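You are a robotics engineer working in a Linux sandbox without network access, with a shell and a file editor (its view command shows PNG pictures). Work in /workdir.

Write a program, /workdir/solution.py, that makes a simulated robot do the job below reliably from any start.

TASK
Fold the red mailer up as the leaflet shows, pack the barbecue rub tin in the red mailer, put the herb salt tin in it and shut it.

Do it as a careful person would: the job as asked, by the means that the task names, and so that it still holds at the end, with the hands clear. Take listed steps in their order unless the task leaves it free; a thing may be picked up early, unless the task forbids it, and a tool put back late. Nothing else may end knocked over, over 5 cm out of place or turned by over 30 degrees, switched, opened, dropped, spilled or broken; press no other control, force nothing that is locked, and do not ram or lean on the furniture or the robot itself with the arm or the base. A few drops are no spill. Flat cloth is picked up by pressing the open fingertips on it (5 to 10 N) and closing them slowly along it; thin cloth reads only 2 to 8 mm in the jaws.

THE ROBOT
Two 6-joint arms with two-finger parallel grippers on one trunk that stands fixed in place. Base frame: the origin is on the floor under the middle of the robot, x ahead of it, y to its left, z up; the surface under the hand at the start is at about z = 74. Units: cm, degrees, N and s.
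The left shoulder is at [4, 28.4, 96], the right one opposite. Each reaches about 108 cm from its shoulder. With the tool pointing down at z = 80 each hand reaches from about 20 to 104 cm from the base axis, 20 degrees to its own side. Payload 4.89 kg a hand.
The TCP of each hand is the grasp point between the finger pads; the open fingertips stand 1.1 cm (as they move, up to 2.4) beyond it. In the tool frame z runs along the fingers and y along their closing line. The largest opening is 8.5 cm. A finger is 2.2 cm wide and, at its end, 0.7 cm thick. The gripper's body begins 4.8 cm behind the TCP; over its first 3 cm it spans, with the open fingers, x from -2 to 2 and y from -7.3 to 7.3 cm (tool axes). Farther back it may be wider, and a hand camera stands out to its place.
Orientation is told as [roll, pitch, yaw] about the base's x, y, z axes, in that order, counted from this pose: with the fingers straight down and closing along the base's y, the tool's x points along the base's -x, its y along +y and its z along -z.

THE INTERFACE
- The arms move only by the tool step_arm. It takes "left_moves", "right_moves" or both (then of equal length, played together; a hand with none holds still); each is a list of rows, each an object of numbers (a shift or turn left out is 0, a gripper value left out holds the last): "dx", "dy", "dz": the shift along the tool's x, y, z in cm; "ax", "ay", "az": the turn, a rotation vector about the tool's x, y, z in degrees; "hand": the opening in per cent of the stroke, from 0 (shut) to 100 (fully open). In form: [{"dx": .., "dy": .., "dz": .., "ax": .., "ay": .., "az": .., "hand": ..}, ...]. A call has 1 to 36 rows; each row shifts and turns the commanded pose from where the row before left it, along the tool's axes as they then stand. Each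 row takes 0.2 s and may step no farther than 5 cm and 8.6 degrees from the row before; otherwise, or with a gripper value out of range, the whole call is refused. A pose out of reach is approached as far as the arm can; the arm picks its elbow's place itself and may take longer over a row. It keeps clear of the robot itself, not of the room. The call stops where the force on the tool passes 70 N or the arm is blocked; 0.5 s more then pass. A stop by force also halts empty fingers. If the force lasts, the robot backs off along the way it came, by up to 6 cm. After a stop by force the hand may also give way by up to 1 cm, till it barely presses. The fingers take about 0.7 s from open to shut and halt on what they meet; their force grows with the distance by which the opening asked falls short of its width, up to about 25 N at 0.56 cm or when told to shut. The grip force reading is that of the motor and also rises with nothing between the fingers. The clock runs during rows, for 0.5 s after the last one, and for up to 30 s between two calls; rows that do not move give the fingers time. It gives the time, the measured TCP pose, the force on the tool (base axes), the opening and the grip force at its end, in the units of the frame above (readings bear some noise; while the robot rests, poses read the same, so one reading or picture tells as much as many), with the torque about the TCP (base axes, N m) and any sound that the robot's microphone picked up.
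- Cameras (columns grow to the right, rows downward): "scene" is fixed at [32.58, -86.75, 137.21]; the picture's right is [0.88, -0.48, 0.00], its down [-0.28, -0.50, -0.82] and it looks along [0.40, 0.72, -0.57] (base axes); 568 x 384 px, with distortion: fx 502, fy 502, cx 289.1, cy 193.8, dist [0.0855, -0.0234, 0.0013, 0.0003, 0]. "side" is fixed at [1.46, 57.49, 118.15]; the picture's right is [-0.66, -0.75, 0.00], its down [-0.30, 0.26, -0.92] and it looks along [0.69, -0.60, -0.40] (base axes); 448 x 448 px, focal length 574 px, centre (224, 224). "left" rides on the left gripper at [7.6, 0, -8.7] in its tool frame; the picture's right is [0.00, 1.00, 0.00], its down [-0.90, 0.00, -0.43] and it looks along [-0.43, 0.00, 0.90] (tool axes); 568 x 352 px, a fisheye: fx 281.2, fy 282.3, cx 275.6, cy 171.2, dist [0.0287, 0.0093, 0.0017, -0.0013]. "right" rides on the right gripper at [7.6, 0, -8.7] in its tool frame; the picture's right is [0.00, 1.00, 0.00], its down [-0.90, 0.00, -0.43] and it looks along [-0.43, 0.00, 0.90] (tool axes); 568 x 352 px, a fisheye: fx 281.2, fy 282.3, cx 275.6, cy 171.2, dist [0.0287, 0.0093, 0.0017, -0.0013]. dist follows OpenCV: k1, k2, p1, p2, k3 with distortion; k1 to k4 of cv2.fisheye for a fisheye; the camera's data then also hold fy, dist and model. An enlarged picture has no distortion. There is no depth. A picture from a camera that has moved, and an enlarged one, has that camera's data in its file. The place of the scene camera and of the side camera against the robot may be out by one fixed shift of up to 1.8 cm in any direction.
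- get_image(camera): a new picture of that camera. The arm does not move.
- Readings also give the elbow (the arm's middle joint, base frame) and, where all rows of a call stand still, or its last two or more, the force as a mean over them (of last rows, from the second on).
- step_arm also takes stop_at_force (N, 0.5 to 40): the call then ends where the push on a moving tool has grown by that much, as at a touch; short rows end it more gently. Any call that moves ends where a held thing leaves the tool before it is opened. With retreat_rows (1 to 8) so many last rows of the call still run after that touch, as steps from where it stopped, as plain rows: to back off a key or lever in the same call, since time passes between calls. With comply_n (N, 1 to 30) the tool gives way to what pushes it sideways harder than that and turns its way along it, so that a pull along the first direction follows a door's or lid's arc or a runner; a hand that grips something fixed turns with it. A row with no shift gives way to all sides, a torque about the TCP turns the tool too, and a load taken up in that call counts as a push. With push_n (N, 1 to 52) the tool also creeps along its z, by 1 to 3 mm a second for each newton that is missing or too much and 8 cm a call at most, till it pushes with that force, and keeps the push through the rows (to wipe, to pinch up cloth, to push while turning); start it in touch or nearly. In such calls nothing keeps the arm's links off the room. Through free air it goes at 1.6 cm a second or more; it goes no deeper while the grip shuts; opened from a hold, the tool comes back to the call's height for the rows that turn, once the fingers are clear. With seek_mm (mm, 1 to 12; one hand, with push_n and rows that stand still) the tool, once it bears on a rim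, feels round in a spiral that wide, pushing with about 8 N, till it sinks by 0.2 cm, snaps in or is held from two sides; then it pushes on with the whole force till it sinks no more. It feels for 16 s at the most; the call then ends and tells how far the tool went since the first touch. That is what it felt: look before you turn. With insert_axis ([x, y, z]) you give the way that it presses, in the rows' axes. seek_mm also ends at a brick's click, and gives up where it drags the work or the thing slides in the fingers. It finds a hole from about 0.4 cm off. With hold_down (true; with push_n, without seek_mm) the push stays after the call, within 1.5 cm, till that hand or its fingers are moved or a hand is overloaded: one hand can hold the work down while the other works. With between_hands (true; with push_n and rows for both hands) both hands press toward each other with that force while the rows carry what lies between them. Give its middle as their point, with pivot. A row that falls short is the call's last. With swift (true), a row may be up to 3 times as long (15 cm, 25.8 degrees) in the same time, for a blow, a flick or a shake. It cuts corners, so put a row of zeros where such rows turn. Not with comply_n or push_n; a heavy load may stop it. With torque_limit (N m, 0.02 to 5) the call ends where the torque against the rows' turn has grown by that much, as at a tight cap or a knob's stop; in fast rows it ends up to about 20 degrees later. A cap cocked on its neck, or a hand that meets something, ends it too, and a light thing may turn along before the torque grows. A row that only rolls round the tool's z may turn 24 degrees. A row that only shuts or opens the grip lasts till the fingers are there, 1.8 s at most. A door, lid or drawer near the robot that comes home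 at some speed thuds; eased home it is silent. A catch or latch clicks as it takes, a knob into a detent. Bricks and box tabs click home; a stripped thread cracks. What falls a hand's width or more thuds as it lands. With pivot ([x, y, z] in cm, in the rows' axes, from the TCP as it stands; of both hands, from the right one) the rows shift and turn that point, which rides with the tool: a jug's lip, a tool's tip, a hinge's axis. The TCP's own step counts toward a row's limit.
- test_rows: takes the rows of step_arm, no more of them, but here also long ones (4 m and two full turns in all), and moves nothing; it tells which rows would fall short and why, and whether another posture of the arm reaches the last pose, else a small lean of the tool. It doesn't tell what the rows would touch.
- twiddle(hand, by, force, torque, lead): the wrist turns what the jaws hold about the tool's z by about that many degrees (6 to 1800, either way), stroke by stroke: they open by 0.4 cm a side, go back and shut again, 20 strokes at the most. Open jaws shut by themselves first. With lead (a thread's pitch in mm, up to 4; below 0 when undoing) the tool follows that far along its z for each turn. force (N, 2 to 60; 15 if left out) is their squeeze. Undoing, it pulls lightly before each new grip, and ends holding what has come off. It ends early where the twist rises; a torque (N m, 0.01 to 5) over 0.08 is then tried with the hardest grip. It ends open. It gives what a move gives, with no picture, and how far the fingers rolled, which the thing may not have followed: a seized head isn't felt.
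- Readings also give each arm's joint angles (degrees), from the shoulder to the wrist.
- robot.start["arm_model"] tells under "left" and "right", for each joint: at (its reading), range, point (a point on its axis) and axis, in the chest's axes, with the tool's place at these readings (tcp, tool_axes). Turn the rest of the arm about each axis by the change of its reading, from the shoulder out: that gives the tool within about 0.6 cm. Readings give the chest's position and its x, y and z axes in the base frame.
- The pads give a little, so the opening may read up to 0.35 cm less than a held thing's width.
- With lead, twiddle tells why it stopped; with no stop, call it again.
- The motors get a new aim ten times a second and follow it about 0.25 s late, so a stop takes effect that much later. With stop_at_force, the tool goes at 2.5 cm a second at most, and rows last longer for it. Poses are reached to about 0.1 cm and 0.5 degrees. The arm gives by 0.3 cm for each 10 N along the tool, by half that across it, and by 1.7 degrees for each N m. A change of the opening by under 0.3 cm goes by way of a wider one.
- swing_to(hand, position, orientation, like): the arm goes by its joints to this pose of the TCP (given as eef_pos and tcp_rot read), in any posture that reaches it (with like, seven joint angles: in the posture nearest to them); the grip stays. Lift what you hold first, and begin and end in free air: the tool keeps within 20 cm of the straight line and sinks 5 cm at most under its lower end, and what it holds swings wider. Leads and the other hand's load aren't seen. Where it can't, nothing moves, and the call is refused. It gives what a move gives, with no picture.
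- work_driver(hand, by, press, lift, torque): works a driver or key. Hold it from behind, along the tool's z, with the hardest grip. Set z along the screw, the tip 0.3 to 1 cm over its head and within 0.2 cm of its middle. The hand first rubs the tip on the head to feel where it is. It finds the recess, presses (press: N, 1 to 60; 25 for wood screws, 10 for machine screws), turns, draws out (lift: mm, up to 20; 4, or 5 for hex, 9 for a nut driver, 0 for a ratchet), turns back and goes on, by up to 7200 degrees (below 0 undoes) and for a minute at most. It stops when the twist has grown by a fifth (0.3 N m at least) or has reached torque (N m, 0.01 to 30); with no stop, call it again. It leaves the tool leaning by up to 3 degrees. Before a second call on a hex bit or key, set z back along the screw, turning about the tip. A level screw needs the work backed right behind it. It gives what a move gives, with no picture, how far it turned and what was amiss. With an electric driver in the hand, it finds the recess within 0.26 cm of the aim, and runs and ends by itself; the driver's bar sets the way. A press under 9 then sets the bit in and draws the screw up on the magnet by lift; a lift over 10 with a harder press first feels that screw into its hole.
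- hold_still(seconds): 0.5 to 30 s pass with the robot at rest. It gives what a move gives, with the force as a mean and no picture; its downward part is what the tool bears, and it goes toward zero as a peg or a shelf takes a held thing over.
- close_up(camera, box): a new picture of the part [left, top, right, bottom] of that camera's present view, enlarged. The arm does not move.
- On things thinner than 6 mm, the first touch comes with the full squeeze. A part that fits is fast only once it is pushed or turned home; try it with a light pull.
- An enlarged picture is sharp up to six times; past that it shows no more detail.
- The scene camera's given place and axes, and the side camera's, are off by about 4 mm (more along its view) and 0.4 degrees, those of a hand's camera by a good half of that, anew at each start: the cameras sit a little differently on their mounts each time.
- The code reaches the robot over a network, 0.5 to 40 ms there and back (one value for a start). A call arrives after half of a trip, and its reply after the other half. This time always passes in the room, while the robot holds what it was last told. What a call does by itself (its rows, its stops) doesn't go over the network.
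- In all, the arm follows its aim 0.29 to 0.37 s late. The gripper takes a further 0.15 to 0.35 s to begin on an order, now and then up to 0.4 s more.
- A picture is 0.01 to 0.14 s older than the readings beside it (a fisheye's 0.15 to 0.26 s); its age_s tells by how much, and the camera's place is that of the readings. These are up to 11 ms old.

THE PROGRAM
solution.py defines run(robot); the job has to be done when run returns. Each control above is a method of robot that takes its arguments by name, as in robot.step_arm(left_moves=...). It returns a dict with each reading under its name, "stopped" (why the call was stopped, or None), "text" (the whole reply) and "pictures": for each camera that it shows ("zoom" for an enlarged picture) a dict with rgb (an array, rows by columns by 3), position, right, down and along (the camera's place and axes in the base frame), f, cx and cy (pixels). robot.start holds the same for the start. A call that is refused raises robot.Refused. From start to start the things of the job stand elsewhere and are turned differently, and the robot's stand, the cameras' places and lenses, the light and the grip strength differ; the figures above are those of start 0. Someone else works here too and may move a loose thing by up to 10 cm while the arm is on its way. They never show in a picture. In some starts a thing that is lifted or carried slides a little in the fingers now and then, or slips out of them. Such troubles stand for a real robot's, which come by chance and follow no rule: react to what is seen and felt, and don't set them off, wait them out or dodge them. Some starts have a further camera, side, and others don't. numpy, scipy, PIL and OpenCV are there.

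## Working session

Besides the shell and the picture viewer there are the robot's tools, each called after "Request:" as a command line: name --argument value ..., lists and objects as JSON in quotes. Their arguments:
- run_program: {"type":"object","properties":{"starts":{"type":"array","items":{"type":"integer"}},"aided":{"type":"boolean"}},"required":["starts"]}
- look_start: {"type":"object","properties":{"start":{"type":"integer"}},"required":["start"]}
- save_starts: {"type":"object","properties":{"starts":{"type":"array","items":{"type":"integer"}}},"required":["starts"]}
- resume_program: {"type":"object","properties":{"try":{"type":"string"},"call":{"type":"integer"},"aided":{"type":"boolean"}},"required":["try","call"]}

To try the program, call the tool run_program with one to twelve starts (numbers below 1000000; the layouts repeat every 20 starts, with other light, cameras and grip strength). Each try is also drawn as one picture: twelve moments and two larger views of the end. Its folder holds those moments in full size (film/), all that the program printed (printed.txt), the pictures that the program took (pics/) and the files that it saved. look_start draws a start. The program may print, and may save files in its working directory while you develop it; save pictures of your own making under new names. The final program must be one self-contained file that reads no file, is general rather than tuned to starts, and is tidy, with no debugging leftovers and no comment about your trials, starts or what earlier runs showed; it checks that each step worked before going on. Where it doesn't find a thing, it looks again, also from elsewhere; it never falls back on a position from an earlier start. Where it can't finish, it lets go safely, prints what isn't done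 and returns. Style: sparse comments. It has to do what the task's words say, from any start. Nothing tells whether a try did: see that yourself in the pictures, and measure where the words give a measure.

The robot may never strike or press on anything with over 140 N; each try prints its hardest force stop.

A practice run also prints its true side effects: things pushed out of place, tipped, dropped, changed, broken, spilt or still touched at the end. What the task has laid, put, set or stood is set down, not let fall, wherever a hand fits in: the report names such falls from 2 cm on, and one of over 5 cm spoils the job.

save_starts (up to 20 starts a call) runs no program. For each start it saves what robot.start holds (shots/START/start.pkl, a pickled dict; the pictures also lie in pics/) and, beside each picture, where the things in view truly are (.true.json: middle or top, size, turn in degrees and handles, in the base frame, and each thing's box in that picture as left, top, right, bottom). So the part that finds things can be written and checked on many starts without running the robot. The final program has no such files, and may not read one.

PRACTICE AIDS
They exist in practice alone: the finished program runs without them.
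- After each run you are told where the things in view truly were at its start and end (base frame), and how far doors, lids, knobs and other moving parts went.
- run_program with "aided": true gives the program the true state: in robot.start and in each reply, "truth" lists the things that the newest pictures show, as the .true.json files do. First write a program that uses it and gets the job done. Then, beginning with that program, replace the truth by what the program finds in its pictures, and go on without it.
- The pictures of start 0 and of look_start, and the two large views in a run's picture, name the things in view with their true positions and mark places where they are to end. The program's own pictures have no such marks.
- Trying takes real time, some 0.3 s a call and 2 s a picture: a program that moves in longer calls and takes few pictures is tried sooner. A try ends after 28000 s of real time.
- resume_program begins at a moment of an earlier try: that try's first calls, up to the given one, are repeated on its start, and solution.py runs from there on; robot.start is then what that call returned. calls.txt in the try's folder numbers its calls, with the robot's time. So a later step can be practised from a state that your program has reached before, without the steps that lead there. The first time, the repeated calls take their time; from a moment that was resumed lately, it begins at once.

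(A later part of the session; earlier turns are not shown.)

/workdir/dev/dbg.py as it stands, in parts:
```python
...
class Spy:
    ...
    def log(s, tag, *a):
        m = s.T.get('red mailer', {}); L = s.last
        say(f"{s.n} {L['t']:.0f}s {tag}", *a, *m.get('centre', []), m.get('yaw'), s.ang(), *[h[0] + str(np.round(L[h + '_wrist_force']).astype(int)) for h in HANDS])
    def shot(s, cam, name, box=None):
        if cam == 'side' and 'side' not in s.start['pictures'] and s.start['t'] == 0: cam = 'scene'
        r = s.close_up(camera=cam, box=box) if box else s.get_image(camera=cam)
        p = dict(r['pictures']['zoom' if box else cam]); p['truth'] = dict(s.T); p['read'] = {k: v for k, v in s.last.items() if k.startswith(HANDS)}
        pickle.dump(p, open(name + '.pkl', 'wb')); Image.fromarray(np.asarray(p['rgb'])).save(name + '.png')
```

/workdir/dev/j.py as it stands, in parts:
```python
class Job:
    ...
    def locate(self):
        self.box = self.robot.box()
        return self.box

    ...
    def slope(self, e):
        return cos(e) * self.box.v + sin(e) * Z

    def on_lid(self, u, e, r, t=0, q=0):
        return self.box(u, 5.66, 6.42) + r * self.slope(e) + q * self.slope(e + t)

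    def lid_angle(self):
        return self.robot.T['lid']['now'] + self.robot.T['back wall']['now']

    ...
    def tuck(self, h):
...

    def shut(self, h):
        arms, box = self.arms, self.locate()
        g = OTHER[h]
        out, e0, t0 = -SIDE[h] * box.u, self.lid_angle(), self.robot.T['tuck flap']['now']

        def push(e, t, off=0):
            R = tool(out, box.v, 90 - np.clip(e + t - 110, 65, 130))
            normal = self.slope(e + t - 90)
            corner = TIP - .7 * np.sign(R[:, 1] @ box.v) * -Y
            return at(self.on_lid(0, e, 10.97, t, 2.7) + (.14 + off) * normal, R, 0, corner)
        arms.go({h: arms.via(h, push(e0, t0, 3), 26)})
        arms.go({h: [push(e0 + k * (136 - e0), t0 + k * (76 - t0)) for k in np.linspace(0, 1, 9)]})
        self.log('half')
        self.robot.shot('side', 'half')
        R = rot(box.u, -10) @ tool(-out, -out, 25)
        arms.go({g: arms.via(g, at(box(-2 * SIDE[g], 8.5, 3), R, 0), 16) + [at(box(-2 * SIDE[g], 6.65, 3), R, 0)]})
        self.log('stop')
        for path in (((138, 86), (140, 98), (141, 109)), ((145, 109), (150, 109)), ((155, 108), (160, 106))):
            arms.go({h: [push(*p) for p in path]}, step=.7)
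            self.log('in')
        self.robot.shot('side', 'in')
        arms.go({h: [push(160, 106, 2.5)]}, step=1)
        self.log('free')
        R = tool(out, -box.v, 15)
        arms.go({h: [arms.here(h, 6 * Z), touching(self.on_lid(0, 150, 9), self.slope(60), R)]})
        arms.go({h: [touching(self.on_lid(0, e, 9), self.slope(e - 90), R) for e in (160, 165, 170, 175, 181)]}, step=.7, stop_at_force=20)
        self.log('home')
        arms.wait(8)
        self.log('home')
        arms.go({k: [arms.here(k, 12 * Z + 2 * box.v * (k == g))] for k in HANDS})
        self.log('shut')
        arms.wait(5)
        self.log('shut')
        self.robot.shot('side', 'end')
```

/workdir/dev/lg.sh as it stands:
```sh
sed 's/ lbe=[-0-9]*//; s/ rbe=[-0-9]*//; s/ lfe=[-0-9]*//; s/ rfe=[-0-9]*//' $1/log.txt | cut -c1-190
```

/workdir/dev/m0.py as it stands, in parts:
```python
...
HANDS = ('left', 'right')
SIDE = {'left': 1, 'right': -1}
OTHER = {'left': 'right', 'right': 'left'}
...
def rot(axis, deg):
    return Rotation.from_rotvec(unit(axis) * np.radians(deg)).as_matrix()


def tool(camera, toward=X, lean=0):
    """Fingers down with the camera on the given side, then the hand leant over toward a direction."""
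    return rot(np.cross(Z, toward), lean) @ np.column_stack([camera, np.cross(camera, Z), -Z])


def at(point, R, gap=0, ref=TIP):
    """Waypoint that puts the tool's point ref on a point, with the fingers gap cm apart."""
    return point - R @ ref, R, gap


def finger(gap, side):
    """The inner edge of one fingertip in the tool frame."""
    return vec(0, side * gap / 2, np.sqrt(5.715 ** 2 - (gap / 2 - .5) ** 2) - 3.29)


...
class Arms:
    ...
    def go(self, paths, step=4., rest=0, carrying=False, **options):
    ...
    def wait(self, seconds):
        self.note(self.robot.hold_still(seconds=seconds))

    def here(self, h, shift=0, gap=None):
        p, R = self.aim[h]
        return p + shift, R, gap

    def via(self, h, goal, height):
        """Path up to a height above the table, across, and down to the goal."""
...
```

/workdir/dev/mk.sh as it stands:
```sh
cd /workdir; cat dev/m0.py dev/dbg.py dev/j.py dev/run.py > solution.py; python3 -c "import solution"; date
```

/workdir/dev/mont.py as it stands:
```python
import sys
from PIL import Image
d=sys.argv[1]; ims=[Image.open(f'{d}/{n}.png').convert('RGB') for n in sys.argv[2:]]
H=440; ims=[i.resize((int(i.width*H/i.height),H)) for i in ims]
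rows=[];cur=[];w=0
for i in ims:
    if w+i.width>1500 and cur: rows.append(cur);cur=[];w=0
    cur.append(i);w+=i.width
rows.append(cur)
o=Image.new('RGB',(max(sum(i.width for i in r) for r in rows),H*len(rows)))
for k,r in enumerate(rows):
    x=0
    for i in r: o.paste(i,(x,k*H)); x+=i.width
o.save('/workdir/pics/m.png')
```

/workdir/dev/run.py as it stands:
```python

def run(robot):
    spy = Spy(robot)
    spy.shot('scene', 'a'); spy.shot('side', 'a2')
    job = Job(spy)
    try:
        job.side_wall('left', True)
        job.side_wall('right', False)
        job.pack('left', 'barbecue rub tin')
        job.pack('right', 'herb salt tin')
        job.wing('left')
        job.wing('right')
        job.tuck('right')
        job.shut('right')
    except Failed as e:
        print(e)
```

```bash
cd /workdir && sh dev/lg.sh runs/031_start5; cat runs/031_start5/printed.txt; ls runs/031_start5
```

```text
4 263s ear 0.29 57.9 -0.1 74.2 -90.0 bw=79 fw=88 l=-27 l[ 1 -1  0] r[1 0 0]
5 264s upright 58.0 -0.1 74.2 -91.0 bw=92 fw=88 l=-27 l[ 0 -1  0] r[-1  0 -1]
6 265s tilt 58.0 -0.2 75.2 -91.0 bw=92 fw=88 l=-27 row=5 l[0 0 0] r[0 0 0]
8 268s under 58.0 -0.1 74.4 -91.0 bw=92 fw=88 liw=7 low=16 lwt=8 l=-27 l[-1  1 -1] r[-1  0  0]
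9 270s raise 57.9 -0.3 74.2 -91.0 bw=92 fw=88 liw=11 low=90 lwt=32 l=-27 l[0 4 1] r[ 1 -3  0]
11 275s s2 57.8 -0.2 74.2 -90.0 bw=91 fw=88 liw=49 low=90 lwt=68 l=-27 l[0 0 2] r[0 0 0]
12 276s s3 57.7 -0.2 74.2 -90.0 bw=91 fw=88 liw=66 low=87 lwt=76 l=-27 l[0 0 1] r[0 0 1]
13 278s s4 57.8 -0.2 74.2 -90.0 bw=91 fw=88 liw=81 low=88 lwt=77 l=-27 l[0 0 2] r[0 1 0]
14 280s pinch 0.94 57.8 -0.2 74.2 -90.0 bw=91 fw=88 liw=111 low=90 lwt=69 l=-27 l[0 2 0] r[ 2 -2  0]
15 282s loose 0.95 57.9 -0.2 74.2 -90.0 bw=91 fw=88 liw=111 low=90 lwt=69 l=-27 l[0 1 0] r[ 0 -2  2]
  * 16 .0003], [0.0, 1.0, 0.0001], [-0.0003, -0.0001, 1.0]] heard: click, click
16 284s press 0.95 75.53075974280478 57.8 -0.2 74.2 -91.0 bw=91 fw=88 liw=100 low=90 lwt=81 l=-27 l[ 2  0 17] r[ 0 -2  1]
18 288s rolled 57.8 -0.1 74.2 -90.0 bw=91 fw=88 liw=99 low=90 lwt=80 l=-27 l[0 0 0] r[1 0 1]
22 296s clamp 0.3 57.7 -0.1 74.1 -90.0 bw=91 fw=90 liw=99 low=90 lwt=80 l=-27 l[-1  1  3] r[0 0 0]
23 297s tilt 57.7 0.0 75.2 -90.0 bw=91 fw=90 liw=99 low=90 lwt=80 l=-27 l[0 0 1] r[ 0 -1  1]
25 300s under 57.7 -0.1 74.2 -90.0 bw=91 fw=90 liw=99 low=90 lwt=80 l=-27 riw=8 row=16 rwt=9 l[0 1 2] r[ 0 -1  0]
26 303s raise 57.7 0.1 74.2 -89.0 bw=91 fw=90 liw=99 low=90 lwt=80 l=-27 riw=12 row=90 rwt=28 l[0 3 0] r[ 1 -4  1]
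28 307s s2 57.7 0.0 74.2 -90.0 bw=91 fw=90 liw=99 low=90 lwt=80 l=-27 riw=14 row=90 rwt=99 l[-1  0  0] r[ 0 -1  2]
29 308s s3 57.6 -0.2 74.2 -90.0 bw=91 fw=90 liw=99 low=90 lwt=80 l=-27 riw=36 row=90 rwt=99 l[ 1 -2 -1] r[0 1 1]
30 310s s4 57.6 -0.1 74.2 -90.0 bw=91 fw=90 liw=99 low=90 lwt=80 l=-27 riw=57 row=90 rwt=99 l[ 0 -1 -1] r[0 0 2]
31 312s pinch 0.91 57.7 -0.1 74.2 -90.0 bw=91 fw=90 liw=99 low=90 lwt=80 l=-27 riw=103 row=90 rwt=78 l[0 0 0] r[ 0 -1  3]
  * 32  0.0, 0.0001], [0.0, 1.0, 0.0], [-0.0001, 0.0, 1.0]] heard: click, click
32 314s loose 0.98 57.6 -0.1 74.2 -90.0 bw=91 fw=90 liw=99 low=90 lwt=80 l=-27 riw=100 row=90 rwt=80 l[0 0 0] r[3 0 4]
33 316s press 0.98 75.49579857081945 57.6 -0.1 74.2 -90.0 bw=91 fw=90 liw=99 low=90 lwt=80 l=-27 riw=93 row=90 rwt=87 l[ 1 -1  0] r[-1 -2 22]
35 320s rolled 57.6 -0.1 74.2 -90.0 bw=91 fw=90 liw=99 low=90 lwt=80 l=-27 riw=92 row=90 rwt=88 l[0 1 0] r[0 0 0]
42 332s tin 5.4 [66.3, 34.4, 74.9] 57.6 -0.1 74.1 -90.0 bw=91 fw=90 liw=99 low=90 lwt=80 l=-26 riw=92 row=90 rwt=88 l[0 1 1] r[0 0 0]
43 338s over 5.4 [-0.7  0.1 -0.2] 57.6 -0.1 74.1 -90.0 bw=91 fw=90 liw=99 low=90 lwt=80 l=-26 riw=92 row=90 rwt=88 l[-1  0  0] r[0 0 0]
44 340s down 74.43001827700714 57.6 -0.1 74.1 -90.0 bw=91 fw=90 liw=99 low=90 lwt=80 l=-26 riw=92 row=90 rwt=88 l[ 0 -2  0] r[0 1 1]
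50 349s packed [58.0, 5.4, 75.2] -179.0 57.6 -0.1 74.1 -90.0 bw=91 fw=90 liw=99 low=90 lwt=80 l=-26 riw=92 row=90 rwt=88 tf=2 l[ 1  0 -1] r[0 0 0]
55 357s tin 5.44 [78.6, -31.4, 74.9] 57.6 -0.1 74.1 -90.0 bw=91 fw=90 liw=99 low=90 lwt=80 l=-26 riw=92 row=90 rwt=88 tf=2 l[-1  0  0] r[-1 -1 -1]
56 364s over 5.41 [ 0.8 -1.3 -0.7] 57.6 -0.1 74.1 -90.0 bw=91 fw=90 liw=99 low=90 lwt=80 l=-26 riw=92 row=90 rwt=88 tf=2 l[0 0 0] r[ 1 -1 -1]
57 365s down 74.47000731081066 57.6 -0.1 74.1 -90.0 bw=91 fw=90 liw=99 low=90 lwt=80 l=-26 riw=92 row=90 rwt=88 tf=2 l[0 0 0] r[1 0 1]
59 368s packed [57.9, -2.5, 75.2] 1.0 57.6 -0.1 74.1 -90.0 bw=91 fw=90 liw=99 low=90 lwt=80 l=-26 riw=92 row=90 rwt=88 tf=2 l[0 0 0] r[-1  0  0]
61 373s clamp 0.28 57.5 -0.1 74.1 -90.0 bw=91 fw=90 liw=99 low=90 lwt=80 l=-26 riw=92 row=90 rwt=88 tf=2 l[-1  1  0] r[1 1 1]
62 376s wing0 0.31 57.5 -0.1 74.1 -90.0 bw=91 fw=90 liw=99 low=90 lwt=80 l=-27 riw=92 row=90 rwt=88 tf=2 l[-1  0  1] r[1 1 1]
63 379s wing1 57.5 -0.2 74.2 -90.0 bw=91 fw=90 liw=99 llwg=80 low=90 lwt=80 l=-13 riw=92 row=90 rwt=88 tf=2 l[0 0 4] r[ 0 -1 -1]
64 382s wing1 57.5 -0.1 74.2 -90.0 bw=91 fw=90 liw=99 llwg=130 low=90 lwt=80 l=-13 riw=92 row=90 rwt=88 tf=2 l[-1  1  5] r[2 1 0]
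65 383s wing1 57.5 -0.2 74.1 -89.0 bw=91 fw=90 liw=99 llwg=148 low=90 lwt=80 l=-17 riw=92 row=90 rwt=88 tf=-22 l[-2  6  7] r[ 2 -2  0]
72 399s wing 57.5 -0.2 74.1 -90.0 bw=91 fw=90 liw=99 llwg=88 low=90 lwt=80 l=-22 riw=92 row=90 rwt=88 tf=-3 l[-1 -1  0] r[0 0 0]
74 404s clamp 0.28 57.5 -0.1 74.2 -90.0 bw=91 fw=90 liw=99 llwg=88 low=90 lwt=80 l=-22 riw=92 row=90 rwt=88 tf=-3 l[0 1 0] r[ 0  0 -1]
75 407s wing0 0.27 57.5 -0.2 74.2 -90.0 bw=91 fw=90 liw=99 llwg=88 low=90 lwt=80 l=-23 riw=92 row=90 rwt=88 tf=-3 l[0 0 1] r[-2  1  0]
76 410s wing1 57.5 -0.1 74.1 -90.0 bw=91 fw=90 liw=99 llwg=88 low=90 lwt=80 l=-13 riw=92 rlwg=80 row=90 rwt=88 tf=-3 l[0 1 0] r[ 1 -2  4]
77 412s wing1 57.4 -0.2 74.1 -90.0 bw=91 fw=90 liw=99 llwg=88 low=90 lwt=80 l=-13 riw=92 rlwg=130 row=90 rwt=88 tf=-3 l[0 0 0] r[ 1 -2  2]
78 414s wing1 57.4 -0.1 74.2 -91.0 bw=91 fw=90 liw=99 llwg=88 low=90 lwt=80 l=-17 riw=92 rlwg=148 row=90 rwt=88 tf=-23 l[0 6 0] r[ 0 -7  5]
85 430s wing 57.4 -0.2 74.1 -90.0 bw=91 fw=90 liw=99 llwg=88 low=90 lwt=80 l=-22 riw=92 rlwg=88 row=90 rwt=88 tf=-3 l[ 0 -1  0] r[0 0 0]
87 437s tuck0 0.3 57.4 -0.1 74.2 -90.0 bw=91 fw=90 liw=99 llwg=88 low=90 lwt=80 l=-22 riw=92 rlwg=88 row=90 rwt=88 tf=-3 l[0 0 1] r[ 0 -1  0]
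88 441s tuck1 58.8 0.1 74.1 -90.0 bw=91 fw=90 liw=99 llwg=88 low=90 lwt=80 l=-15 riw=92 rlwg=88 row=90 rwt=88 tf=103 l[0 0 0] r[1 2 7]
91 448s tuck2 58.0 -0.1 74.2 -90.0 bw=91 fw=90 liw=99 llwg=88 low=90 lwt=80 l=25 riw=92 rlwg=88 row=90 rwt=88 tf=59 l[0 0 0] r[ 0 -1  1]
94 451s tuck 58.0 -0.1 74.1 -91.0 bw=91 fw=90 liw=99 llwg=88 low=90 lwt=80 l=4 riw=92 rlwg=88 row=90 rwt=88 tf=59 l[0 0 0] r[0 0 1]
96 457s half 58.0 -0.1 74.1 -91.0 bw=91 fw=90 liw=99 llwg=88 low=90 lwt=80 l=39 riw=92 rlwg=88 row=90 rwt=88 tf=84 l[-1  0  0] r[ 0 -1  2]
98 462s stop 57.8 -0.1 74.1 -90.0 bw=91 fw=90 liw=99 llwg=88 low=90 lwt=80 l=38 riw=92 rlwg=88 row=90 rwt=88 tf=88 l[ 3 -2  3] r[-1  0  2]
99 463s in 57.8 -0.1 74.1 -90.0 bw=91 fw=90 liw=99 llwg=88 low=90 lwt=80 l=43 riw=92 rlwg=88 row=90 rwt=88 tf=110 l[1 0 4] r[-2  0  3]
100 465s in 57.8 -0.1 74.1 -90.0 bw=91 fw=90 liw=99 llwg=88 low=90 lwt=80 l=48 riw=92 rlwg=88 row=90 rwt=88 tf=111 l[0 0 1] r[-2  1  2]
101 466s in 57.8 -0.1 74.1 -90.0 bw=91 fw=90 liw=99 llwg=88 low=90 lwt=80 l=49 riw=92 rlwg=88 row=90 rwt=88 tf=111 l[0 1 1] r[-2 -1  2]
103 468s free 57.5 -0.1 74.1 -89.0 bw=91 fw=90 liw=99 llwg=88 low=90 lwt=80 l=30 riw=92 rlwg=88 row=90 rwt=88 tf=64 l[1 1 3] r[ 0 -1  0]
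105 472s home 57.6 -0.3 74.1 -77.0 bw=91 fw=90 liw=99 llwg=88 low=90 lwt=80 l=18 riw=92 rlwg=87 row=90 rwt=88 tf=132 l[-1  0  0] r[-2  0  1]
106 481s home 57.7 -0.4 74.1 -77.0 bw=91 fw=90 liw=99 llwg=88 low=90 lwt=80 l=18 riw=92 rlwg=87 row=90 rwt=88 tf=132 l[0 0 0] r[-2  0  2]
107 482s shut 57.6 -0.3 74.1 -76.0 bw=91 fw=90 liw=99 llwg=88 low=90 lwt=80 l=7 riw=92 rlwg=87 row=90 rwt=88 tf=75 l[0 0 0] r[1 0 0]
108 488s shut 57.6 -0.3 74.1 -76.0 bw=91 fw=90 liw=99 llwg=88 low=90 lwt=80 l=7 riw=92 rlwg=87 row=90 rwt=88 tf=75 l[ 0  1 -1] r[0 0 1]
a.pkl
a.png
a2.pkl
a2.png
calls.txt
end.pkl
end.png
film
film.png
half.pkl
half.png
in.pkl
in.png
log.txt
pics
printed.txt
solution.py
tinleft.pkl
tinleft.png
tinright.pkl
tinright.png
tuck.pkl
tuck.png
wleft.pkl
wleft.png
wright.pkl
wright.png
```

View /workdir/runs/031_start5/film.png

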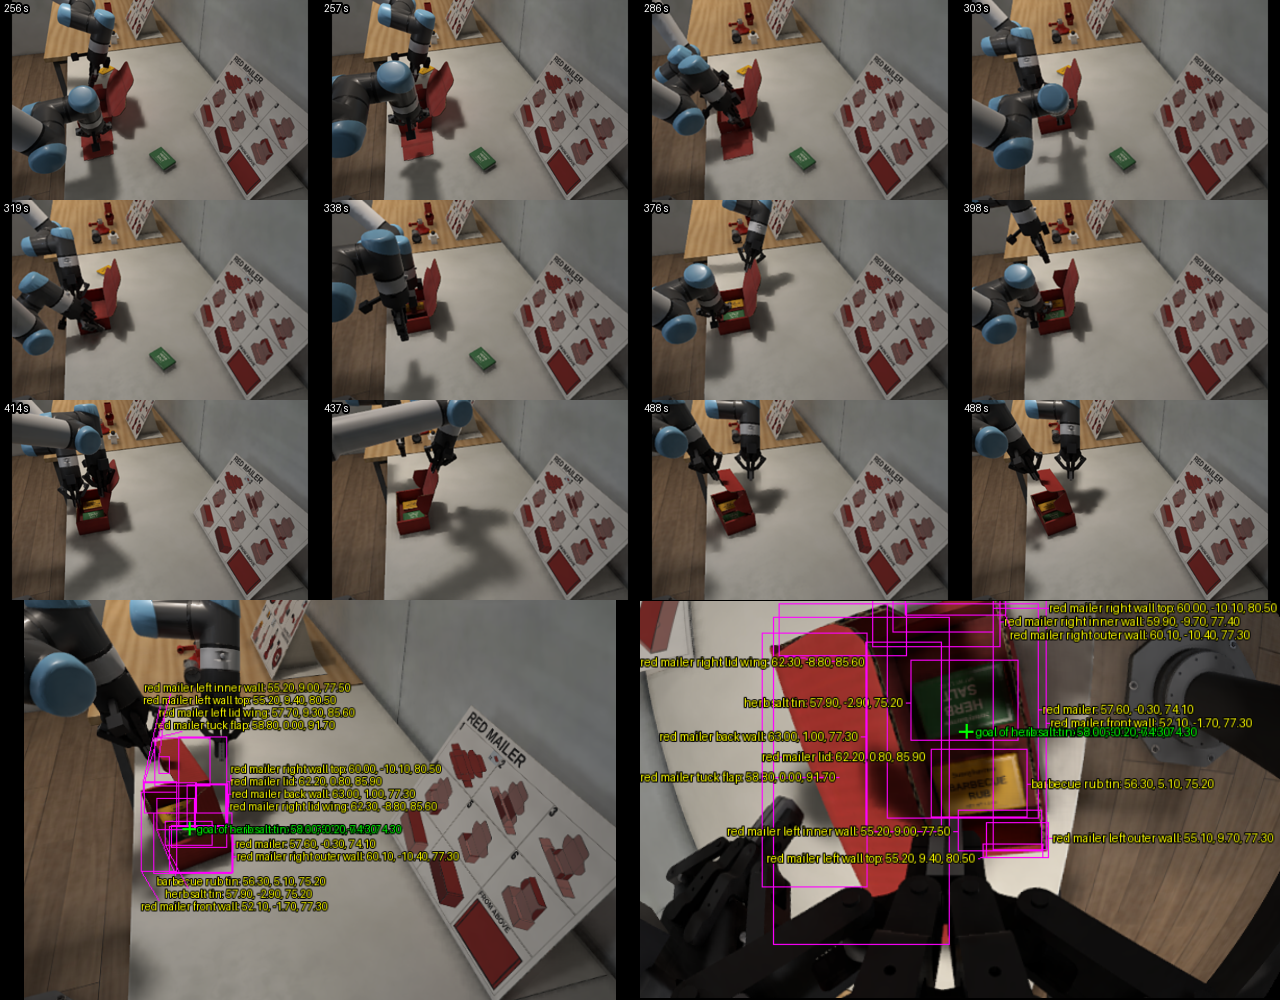

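```bash
cd /workdir && python3 dev/mont.py runs/031_start5 wleft wright tuck half in end; grep -n "" runs/031_start5/calls.txt | sed -n '165,225p' | cut -c1-110 | head -70
```

```text
165:165 353.9 s step_arm
166:166 353.9 s get_image
167:167 355.4 s step_arm
168:168 357.3 s step_arm
169:169 363.6 s step_arm
170:170 365.1 s step_arm
171:171 366.8 s step_arm
172:172 368.1 s step_arm
173:173 371.9 s step_arm
174:174 373.4 s step_arm
175:175 376.5 s step_arm
176:176 379.4 s step_arm
177:177 381.5 s step_arm
178:178 382.9 s step_arm
179:179 382.9 s get_image
180:180 390.6 s hold_still
181:181 392.9 s step_arm
182:182 394.6 s step_arm
183:183 395.9 s step_arm
184:184 397.8 s step_arm
185:185 399.0 s step_arm
186:186 402.9 s step_arm
187:187 404.4 s step_arm
188:188 407.4 s step_arm
189:189 410.3 s step_arm
190:190 412.4 s step_arm
191:191 414.1 s step_arm
192:192 414.1 s get_image
193:193 421.8 s hold_still
194:194 424.1 s step_arm
195:195 425.8 s step_arm
196:196 427.1 s step_arm
197:197 428.7 s step_arm
198:198 430.0 s step_arm
199:199 433.9 s step_arm
200:200 437.0 s step_arm
201:201 440.6 s step_arm
202:202 440.6 s get_image
203:203 445.4 s hold_still
204:204 447.5 s step_arm
205:205 448.7 s step_arm
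206:206 450.0 s step_arm
207:207 451.1 s step_arm
208:208 454.8 s step_arm
209:209 457.2 s step_arm
210:210 457.3 s get_image
211:211 461.5 s step_arm
212:212 463.3 s step_arm
213:213 464.6 s step_arm
214:214 466.1 s step_arm
215:215 466.1 s get_image
216:216 467.5 s step_arm
217:217 469.4 s step_arm
218:218 472.3 s step_arm
219:219 480.8 s hold_still
220:220 482.3 s step_arm
221:221 487.8 s hold_still
222:222 487.8 s get_image
```

View /workdir/pics/m.png

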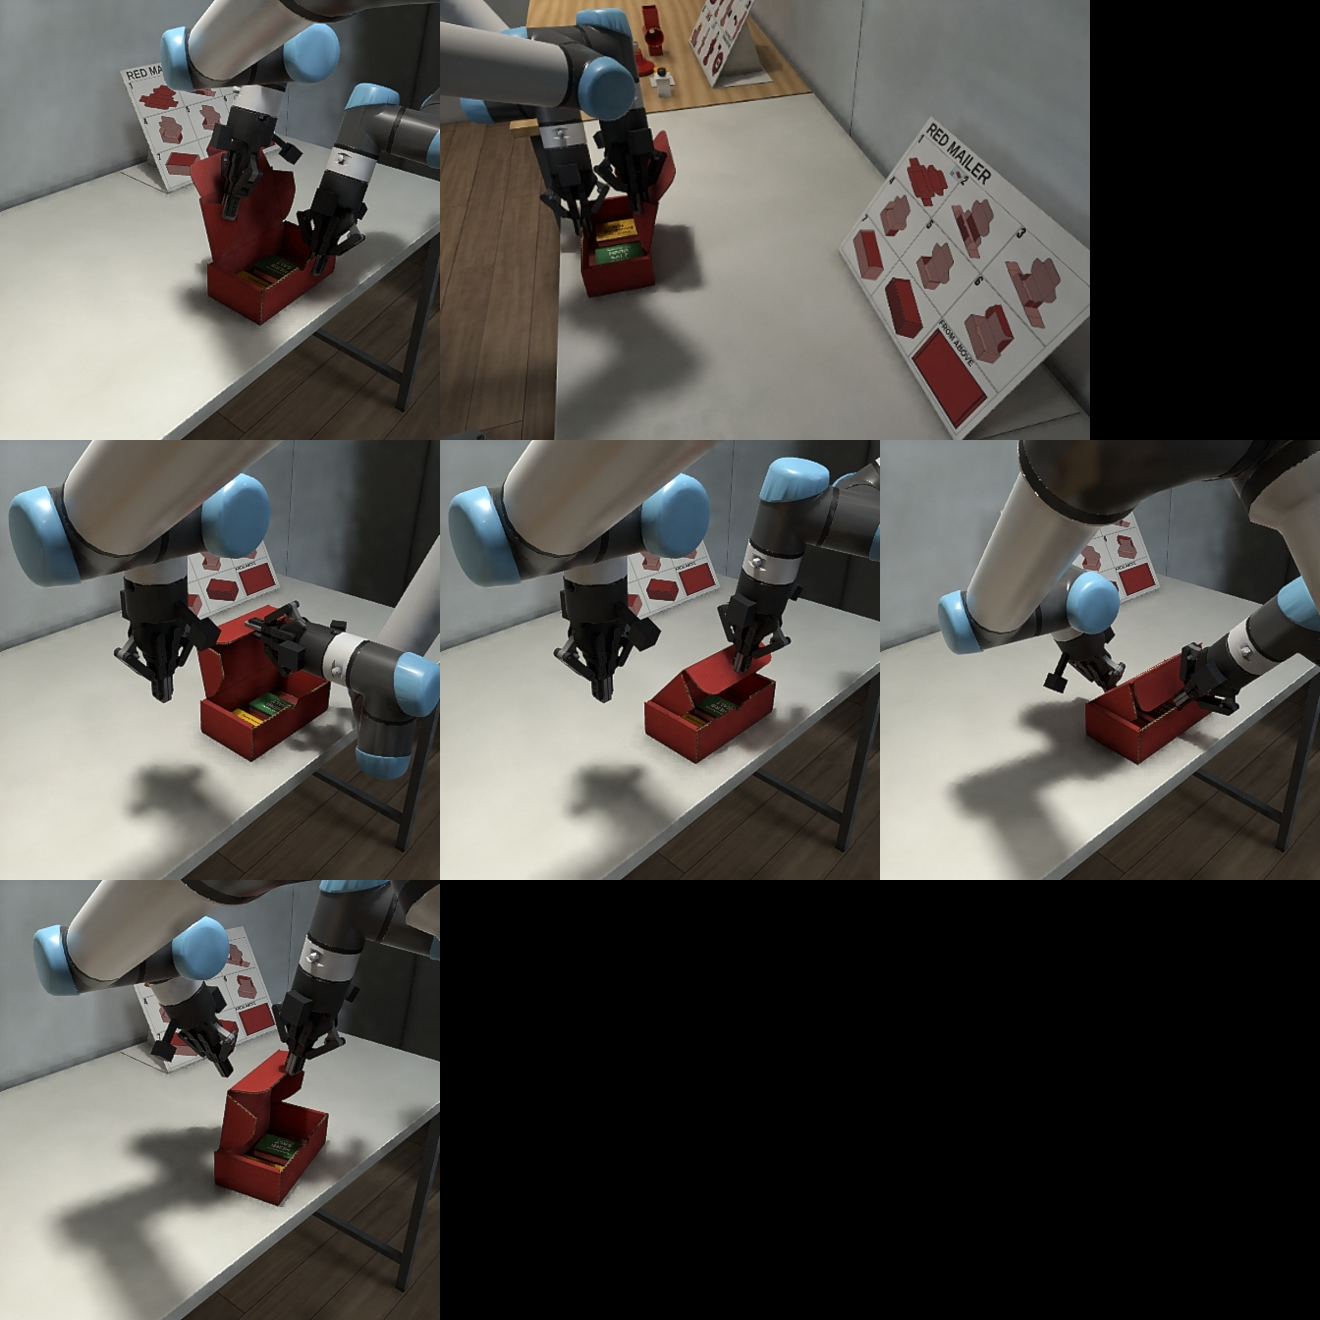

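```bash
cd /workdir && python3 - <<'E'
s=open('dev/j.py').read()
i=s.index("    def shut(self, h):")
s=s[:i]+'''    def shut(self, h):
        arms, box = self.arms, self.locate()
        g = OTHER[h]
        out, e0, t0 = -SIDE[h] * box.u, self.lid_angle(), self.robot.T['tuck flap']['now']
        back = np.sign(tool(out)[:, 1] @ box.v)
        top = lambda e: self.on_lid(0, e, 8.2) + .14 * self.slope(e - 90)

        def straddle(e, t, off=0):
            front = self.on_lid(0, e, 10.97, t, 2.8) + (.14 + off) * self.slope(e + t - 90)
            gap = np.linalg.norm(front - top(e))
            return at(front, tool(out, box.v, min(25, 180 - e - t / 2)), gap, finger(gap, -back))
        press = lambda e, lean: at(top(e), tool(out, box.v, lean), 5, finger(5, back))
        arms.go({h: arms.via(h, straddle(e0, t0, 3), 26)})
        arms.go({h: [straddle(e0 + k * (135 - e0), t0 + k * (85 - t0)) for k in np.linspace(0, 1, 9)]})
        self.log('half')
        self.robot.shot('side', 'half')
        R = rot(box.u, -15) @ tool(-out, -out, 25)
        arms.go({g: arms.via(g, at(box(0, 8.5, 3), R, 0), 16) + [at(box(0, 6.75, 3), R, 0)]})
        self.log('stop')
        for path in (((138, 95), (141, 104), (143, 112)), ((148, 112), (153, 112)), ((157, 110), (160, 107))):
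            arms.go({h: [straddle(*p) for p in path]}, step=.7)
            self.log('in', arms.gap(h))
        self.robot.shot('side', 'in')
        arms.go({h: [press(161, -25), press(163, -12)]}, step=.7, rest=2)
        self.log('free')
        arms.go({h: [press(e, -5) for e in (170, 175, 182)]}, step=.7, stop_at_force=20)
        self.log('home')
        arms.wait(8)
        self.log('home')
        arms.go({k: [arms.here(k, 12 * Z + 2 * box.v * (k == g))] for k in HANDS})
        self.log('shut')
        arms.wait(5)
        self.log('shut')
        arms.wait(20)
        self.log('shut')
        self.robot.shot('side', 'end')
'''
open('dev/j.py','w').write(s)
open('dev/run.py','w').write('''

def run(robot):
    spy = Spy(robot)
    spy.shot('scene', 'a'); spy.shot('side', 'a2')
    job = Job(spy)
    try:
        job.tuck('right')
        job.shut('right')
    except Failed as e:
        print(e)
''')
E
sh dev/mk.sh
```

```text
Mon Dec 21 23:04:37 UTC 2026
```

Request:
resume_program --try "031_start5" --call 198 --aided true

```text
start 5: the program ran to its end; ended at 509 s after 27 calls; force stops 0; side effects: none; picture: runs/032_start5/film.png
truly, at the start (base frame, cm): red mailer middle [71.4, 11.7, 74.1], turned 177.0 degrees; barbecue rub tin middle [66.3, 34.4, 74.9], turned -145.0 degrees; red mailer inside top [71.4, 11.3, 74.3], turned 177.0 degrees; herb salt tin middle [78.6, -31.4, 74.9], turned -69.0 degrees; red mailer tuck flap middle [70.0, -14.0, 74.1], turned to -0.0 degrees (shut 90.0, open 0.0); red mailer right front ear middle [59.4, 21.0, 74.1], turned to -0.0 degrees (shut 90.0, open 0.0); red mailer right lid wing middle [58.9, -5.1, 74.1], turned to 0.0 degrees (shut 90.0, open 0.0); red mailer lid middle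 [70.4, -5.7, 74.1], turned to -0.0 degrees (shut 90.0, open 0.0); red mailer front wall middle [71.9, 20.5, 74.1], turned to 0.0 degrees (shut 90.0, open 0.0); red mailer right outer wall middle [57.9, 12.5, 74.1], turned to -0.0 degrees (shut 90.0, open 0.0); red mailer right wall top middle [54.4, 12.6, 74.1], turned to 0.0 degrees (shut 90.0, open 0.0); red mailer right inner wall middle [51.0, 12.8, 74.1], turned to 0.0 degrees (shut 90.0, open 0.0); red mailer left lid wing middle [81.9, -6.4, 74.1], turned to 0.0 degrees (shut 90.0, open 0.0); red mailer back wall middle [70.9, 2.9, 74.1], turned to -0.0 degrees (shut 90.0, open 0.0); red mailer right back ear middle [58.4, 3.7, 74.1], turned to 0.0 degrees (shut 90.0, open 0.0); red mailer left front ear middle [84.4, 19.7, 74.1], turned to -0.0 degrees (shut 90.0, open 0.0)
truly, at the end (base frame, cm): red mailer middle [58.0, 0.0, 74.1], turned -90.0 degrees; barbecue rub tin middle [58.0, 5.5, 75.2], turned -179.0 degrees; red mailer inside top [58.4, 0.0, 74.3], turned -90.0 degrees; herb salt tin middle [57.7, -2.4, 75.2], turned 1.0 degrees; red mailer back wall middle [63.5, 0.0, 77.3], turned to 91.2 degrees (shut 90.0, open 0.0); red mailer lid middle [58.0, 0.0, 80.2], turned to 91.1 degrees (shut 90.0, open 0.0); red mailer front wall middle [52.3, 0.0, 77.3], turned to 89.1 degrees (shut 90.0, open 0.0); red mailer tuck flap middle [52.6, 0.0, 77.2], turned to 88.5 degrees (shut 90.0, open 0.0); red mailer left wall top middle [58.0, 10.0, 80.5], turned to 80.2 degrees (shut 90.0, open 0.0); red mailer right wall top middle [58.0, -10.0, 80.5], turned to 87.5 degrees (shut 90.0, open 0.0); red mailer left back ear middle [61.0, 10.0, 77.1], turned to 89.5 degrees (shut 90.0, open 0.0); red mailer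 left lid wing middle [58.0, 9.2, 77.9], turned to 89.1 degrees (shut 90.0, open 0.0); red mailer right back ear middle [61.0, -10.0, 77.1], turned to 89.5 degrees (shut 90.0, open 0.0); red mailer left inner wall middle [58.0, 9.6, 77.5], turned to 99.0 degrees (shut 90.0, open 0.0); red mailer right lid wing middle [58.0, -9.3, 77.9], turned to 89.1 degrees (shut 90.0, open 0.0); red mailer left outer wall middle [58.0, 10.3, 77.3], turned to 89.6 degrees (shut 90.0, open 0.0)
truly, parts that move: red mailer tuck flap turns from 90 (shut) to 0 (open) degrees: -0 at the start, -23.1 to 106 on the way, 88.5 at the end; red mailer right front ear turns from 90 (shut) to 0 (open) degrees: -0 at the start, -0 to 90.1 on the way, 89.5 at the end; red mailer right lid wing turns from 90 (shut) to 0 (open) degrees: 0 at the start, -0.5 to 147.7 on the way, 89.1 at the end; red mailer lid turns from 90 (shut) to 0 (open) degrees: -0 at the start, -27.3 to 91.1 on the way, 91.1 at the end; red mailer front wall turns from 90 (shut) to 0 (open) degrees: 0 at the start, 0 to 90 on the way, 89.1 at the end; red mailer right outer wall turns from 90 (shut) to 0 (open) degrees: -0 at the start, -0 to 90.4 on the way, 89.6 at the end; red mailer right wall top turns from 90 (shut) to 0 (open) degrees: 0 at the start, 0 to 99.3 on the way, 87.5 at the end; red mailer right inner wall turns from 90 (shut) to 0 (open) degrees: 0 at the start, 0 to 102.6 on the way, 91.9 at the end
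```

```bash
cd /workdir && sh dev/lg.sh runs/032_start5 | sed 's/liw=.*lwt=80//; s/riw=.*rwt=88//'; python3 dev/mont.py runs/032_start5 half in end
```

```text
4 438s tuck0 0.35 57.4 -0.1 74.2 -90.0 bw=91 fw=90  l=-23 rlwg=88 rwt=88 tf=-2 l[ 1 -1  0] r[ 1 -1  0]
5 441s tuck1 58.8 0.1 74.1 -90.0 bw=91 fw=90  l=-15  tf=103 l[0 0 0] r[2 3 7]
8 448s tuck2 58.1 0.0 74.2 -90.0 bw=91 fw=90  l=26  tf=58 l[1 0 0] r[1 0 2]
11 452s tuck 58.0 -0.1 74.1 -90.0 bw=91 fw=90  l=4  tf=58 l[0 0 1] r[ 0  1 -1]
13 459s half 58.0 -0.1 74.1 -90.0 bw=91 fw=90  l=42  tf=86 l[-1  0  0] r[ 1 -1  1]
15 463s stop 58.0 -0.1 74.1 -90.0 bw=91 fw=90  l=42  tf=85 l[1 0 0] r[0 0 3]
  ! 16 stopped in row 4 (right hand): the held thing left the tool; the commanded pose is now the measured one
17 465s in 3.45 58.1 0.0 74.1 -90.0 bw=91 fw=90  l=52  tf=106 l[ 3 -1 -1] r[-4  1  4]
18 467s in 3.45 58.2 0.0 74.1 -90.0 bw=91 fw=90  l=62  tf=106 l[2 0 1] r[-4 -1  2]
19 469s in 3.72 58.1 0.0 74.1 -90.0 bw=91 fw=90  l=67  tf=106 l[0 1 0] r[-1  0  2]
21 471s free 58.0 0.0 74.1 -90.0 bw=91 fw=90  l=70  tf=104 l[ 0  0 -1] r[2 0 2]
22 473s home 58.0 0.0 74.1 -90.0 bw=91 fw=89  l=91  tf=89 l[0 1 1] r[-1 -1  2]
23 481s home 58.0 0.0 74.1 -90.0 bw=91 fw=89  l=91  tf=88 l[-1  0  1] r[0 1 2]
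24 483s shut 58.0 0.0 74.1 -90.0 bw=91 fw=89  l=91  tf=88 l[0 0 0] r[0 0 0]
25 488s shut 58.0 0.0 74.1 -90.0 bw=91 fw=89  l=91  tf=88 l[0 0 1] r[-1  0  0]
26 509s shut 58.0 0.0 74.1 -90.0 bw=91 fw=89  l=91  tf=88 l[1 0 0] r[ 0  0 -1]
```

View /workdir/pics/m.png

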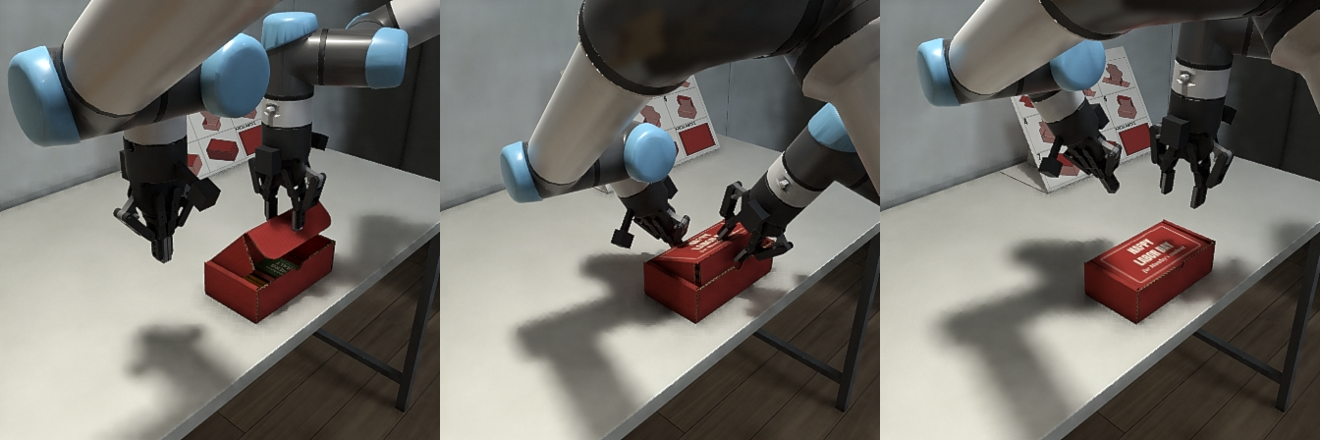

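```bash
cd /workdir; cp dev/j.py dev/j_aided_ok.py; ls shots | tr '\n' ' '; python3 - <<'E'
import pickle, numpy as np
from PIL import Image
W,H=284,176
o=Image.new('RGB',(W*6,H*7))
for n in range(20):
    s=pickle.load(open(f'shots/{n}/start.pkl','rb'))
    for k,c in enumerate(('left','right')):
        im=Image.fromarray(np.asarray(s['pictures'][c]['rgb'])).resize((W,H))
        o.paste(im,((n%3*2+k)*W,n//3*H))
o.save('pics/m.png')
print({k:v for k,v in s['pictures']['left'].items() if k!='rgb'})
for n in range(20):
    s=pickle.load(open(f'shots/{n}/start.pkl','rb'))
    print(n,s['left_eef_pos'],s['right_eef_pos'],s['left_tcp_rot'],s['chest position'] if 'chest position' in s else [k for k in s if 'chest' in k], list(s['pictures']))
E
```

```text
0 1 10 11 12 13 14 15 16 17 18 19 2 3 4 5 6 7 8 9 {'position': array([ 55.62,  29.1 , 110.08]), 'right': array([ 8.e-04,  1.e+00, -8.e-04]), 'down': array([ 9.022e-01, -4.000e-04,  4.313e-01]), 'along': array([ 0.4313, -0.0011, -0.9022]), 'f': 281.2, 'cx': 275.6, 'cy': 171.2, 'fy': 282.3, 'dist': array([ 0.0287,  0.0093,  0.0017, -0.0013]), 'model': 'fisheye', 'age_s': 0.214}
0 [66.8, 19.4, 101.73] [58.27, -26.56, 99.6] [0.0, 0.0, 0.0] [-0.0, 0.0, 95.99] ['scene', 'right', 'left', 'side']
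1 [54.43, 13.31, 104.7] [59.89, -33.09, 100.68] [0.0, 0.0, 0.1] [0.01, -0.0, 96.0] ['scene', 'right', 'left', 'side']
2 [59.19, 41.97, 100.1] [55.13, -10.19, 107.15] [0.0, 0.0, 0.0] [-0.02, -0.0, 96.01] ['scene', 'right', 'left', 'side']
3 [52.33, 20.1, 98.15] [68.11, -33.16, 104.41] [0.0, 0.0, 0.0] [0.0, 0.01, 96.01] ['scene', 'right', 'left', 'side']
4 [65.87, 32.4, 104.77] [65.59, -23.72, 99.82] [0.0, 0.0, 0.0] [-0.01, 0.01, 95.99] ['scene', 'right', 'left', 'side']
5 [60.06, 30.64, 105.57] [63.3, -23.74, 101.92] [0.0, 0.0, 0.0] [-0.02, 0.01, 96.0] ['scene', 'right', 'left', 'side']
6 [61.16, 16.88, 107.86] [56.73, -48.09, 98.39] [0.0, 0.0, 0.0] [-0.01, 0.0, 96.0] ['scene', 'right', 'left', 'side']
7 [61.49, 27.93, 108.13] [71.07, -25.73, 100.84] [0.0, 0.0, 0.0] [0.01, 0.0, 96.03] ['scene', 'right', 'left', 'side']
8 [53.38, 30.41, 106.08] [53.47, -16.89, 106.94] [0.0, 0.0, 0.0] [-0.01, 0.01, 96.0] ['scene', 'right', 'left', 'side']
9 [64.22, 20.0, 100.95] [50.09, -33.17, 98.76] [0.0, 0.0, 0.0] [-0.01, 0.01, 96.0] ['scene', 'right', 'left', 'side']
10 [55.03, 10.68, 105.55] [61.9, -42.07, 103.85] [0.0, 0.0, 0.0] [0.01, 0.01, 96.0] ['scene', 'right', 'left', 'side']
11 [68.09, 43.52, 104.52] [58.76, -24.83, 106.08] [0.0, 0.0, 0.0] [-0.01, 0.01, 96.02] ['scene', 'right', 'left', 'side']
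12 [58.8, 34.52, 103.33] [61.93, -29.8, 98.21] [0.0, 0.0, 0.0] [0.01, -0.02, 96.0] ['scene', 'right', 'left', 'side']
13 [56.24, 19.07, 105.22] [59.04, -32.56, 97.78] [0.0, 0.0, 0.1] [0.02, 0.0, 96.0] ['scene', 'right', 'left', 'side']
14 [61.35, 36.07, 99.43] [54.59, -12.76, 98.15] [0.0, 0.0, 0.0] [0.0, 0.01, 95.99] ['scene', 'right', 'left', 'side']
15 [55.86, 36.54, 104.55] [54.9, -11.27, 105.38] [0.0, 0.0, 0.0] [-0.02, -0.01, 95.97] ['scene', 'right', 'left', 'side']
16 [52.45, 19.79, 103.63] [57.52, -20.53, 107.97] [0.0, 0.0, 0.0] [0.02, 0.01, 95.99] ['scene', 'right', 'left', 'side']
17 [51.34, 22.49, 100.45] [66.81, -39.03, 100.44] [0.0, 0.0, 0.0] [-0.02, -0.01, 96.01] ['scene', 'right', 'left', 'side']
18 [60.92, 22.6, 101.94] [56.75, -31.66, 105.35] [0.0, 0.0, 0.0] [0.01, -0.01, 95.98] ['scene', 'right', 'left', 'side']
19 [63.19, 29.12, 101.34] [53.76, -31.48, 103.79] [0.0, 0.0, 0.0] [0.02, -0.02, 96.0] ['scene', 'right', 'left', 'side']
```

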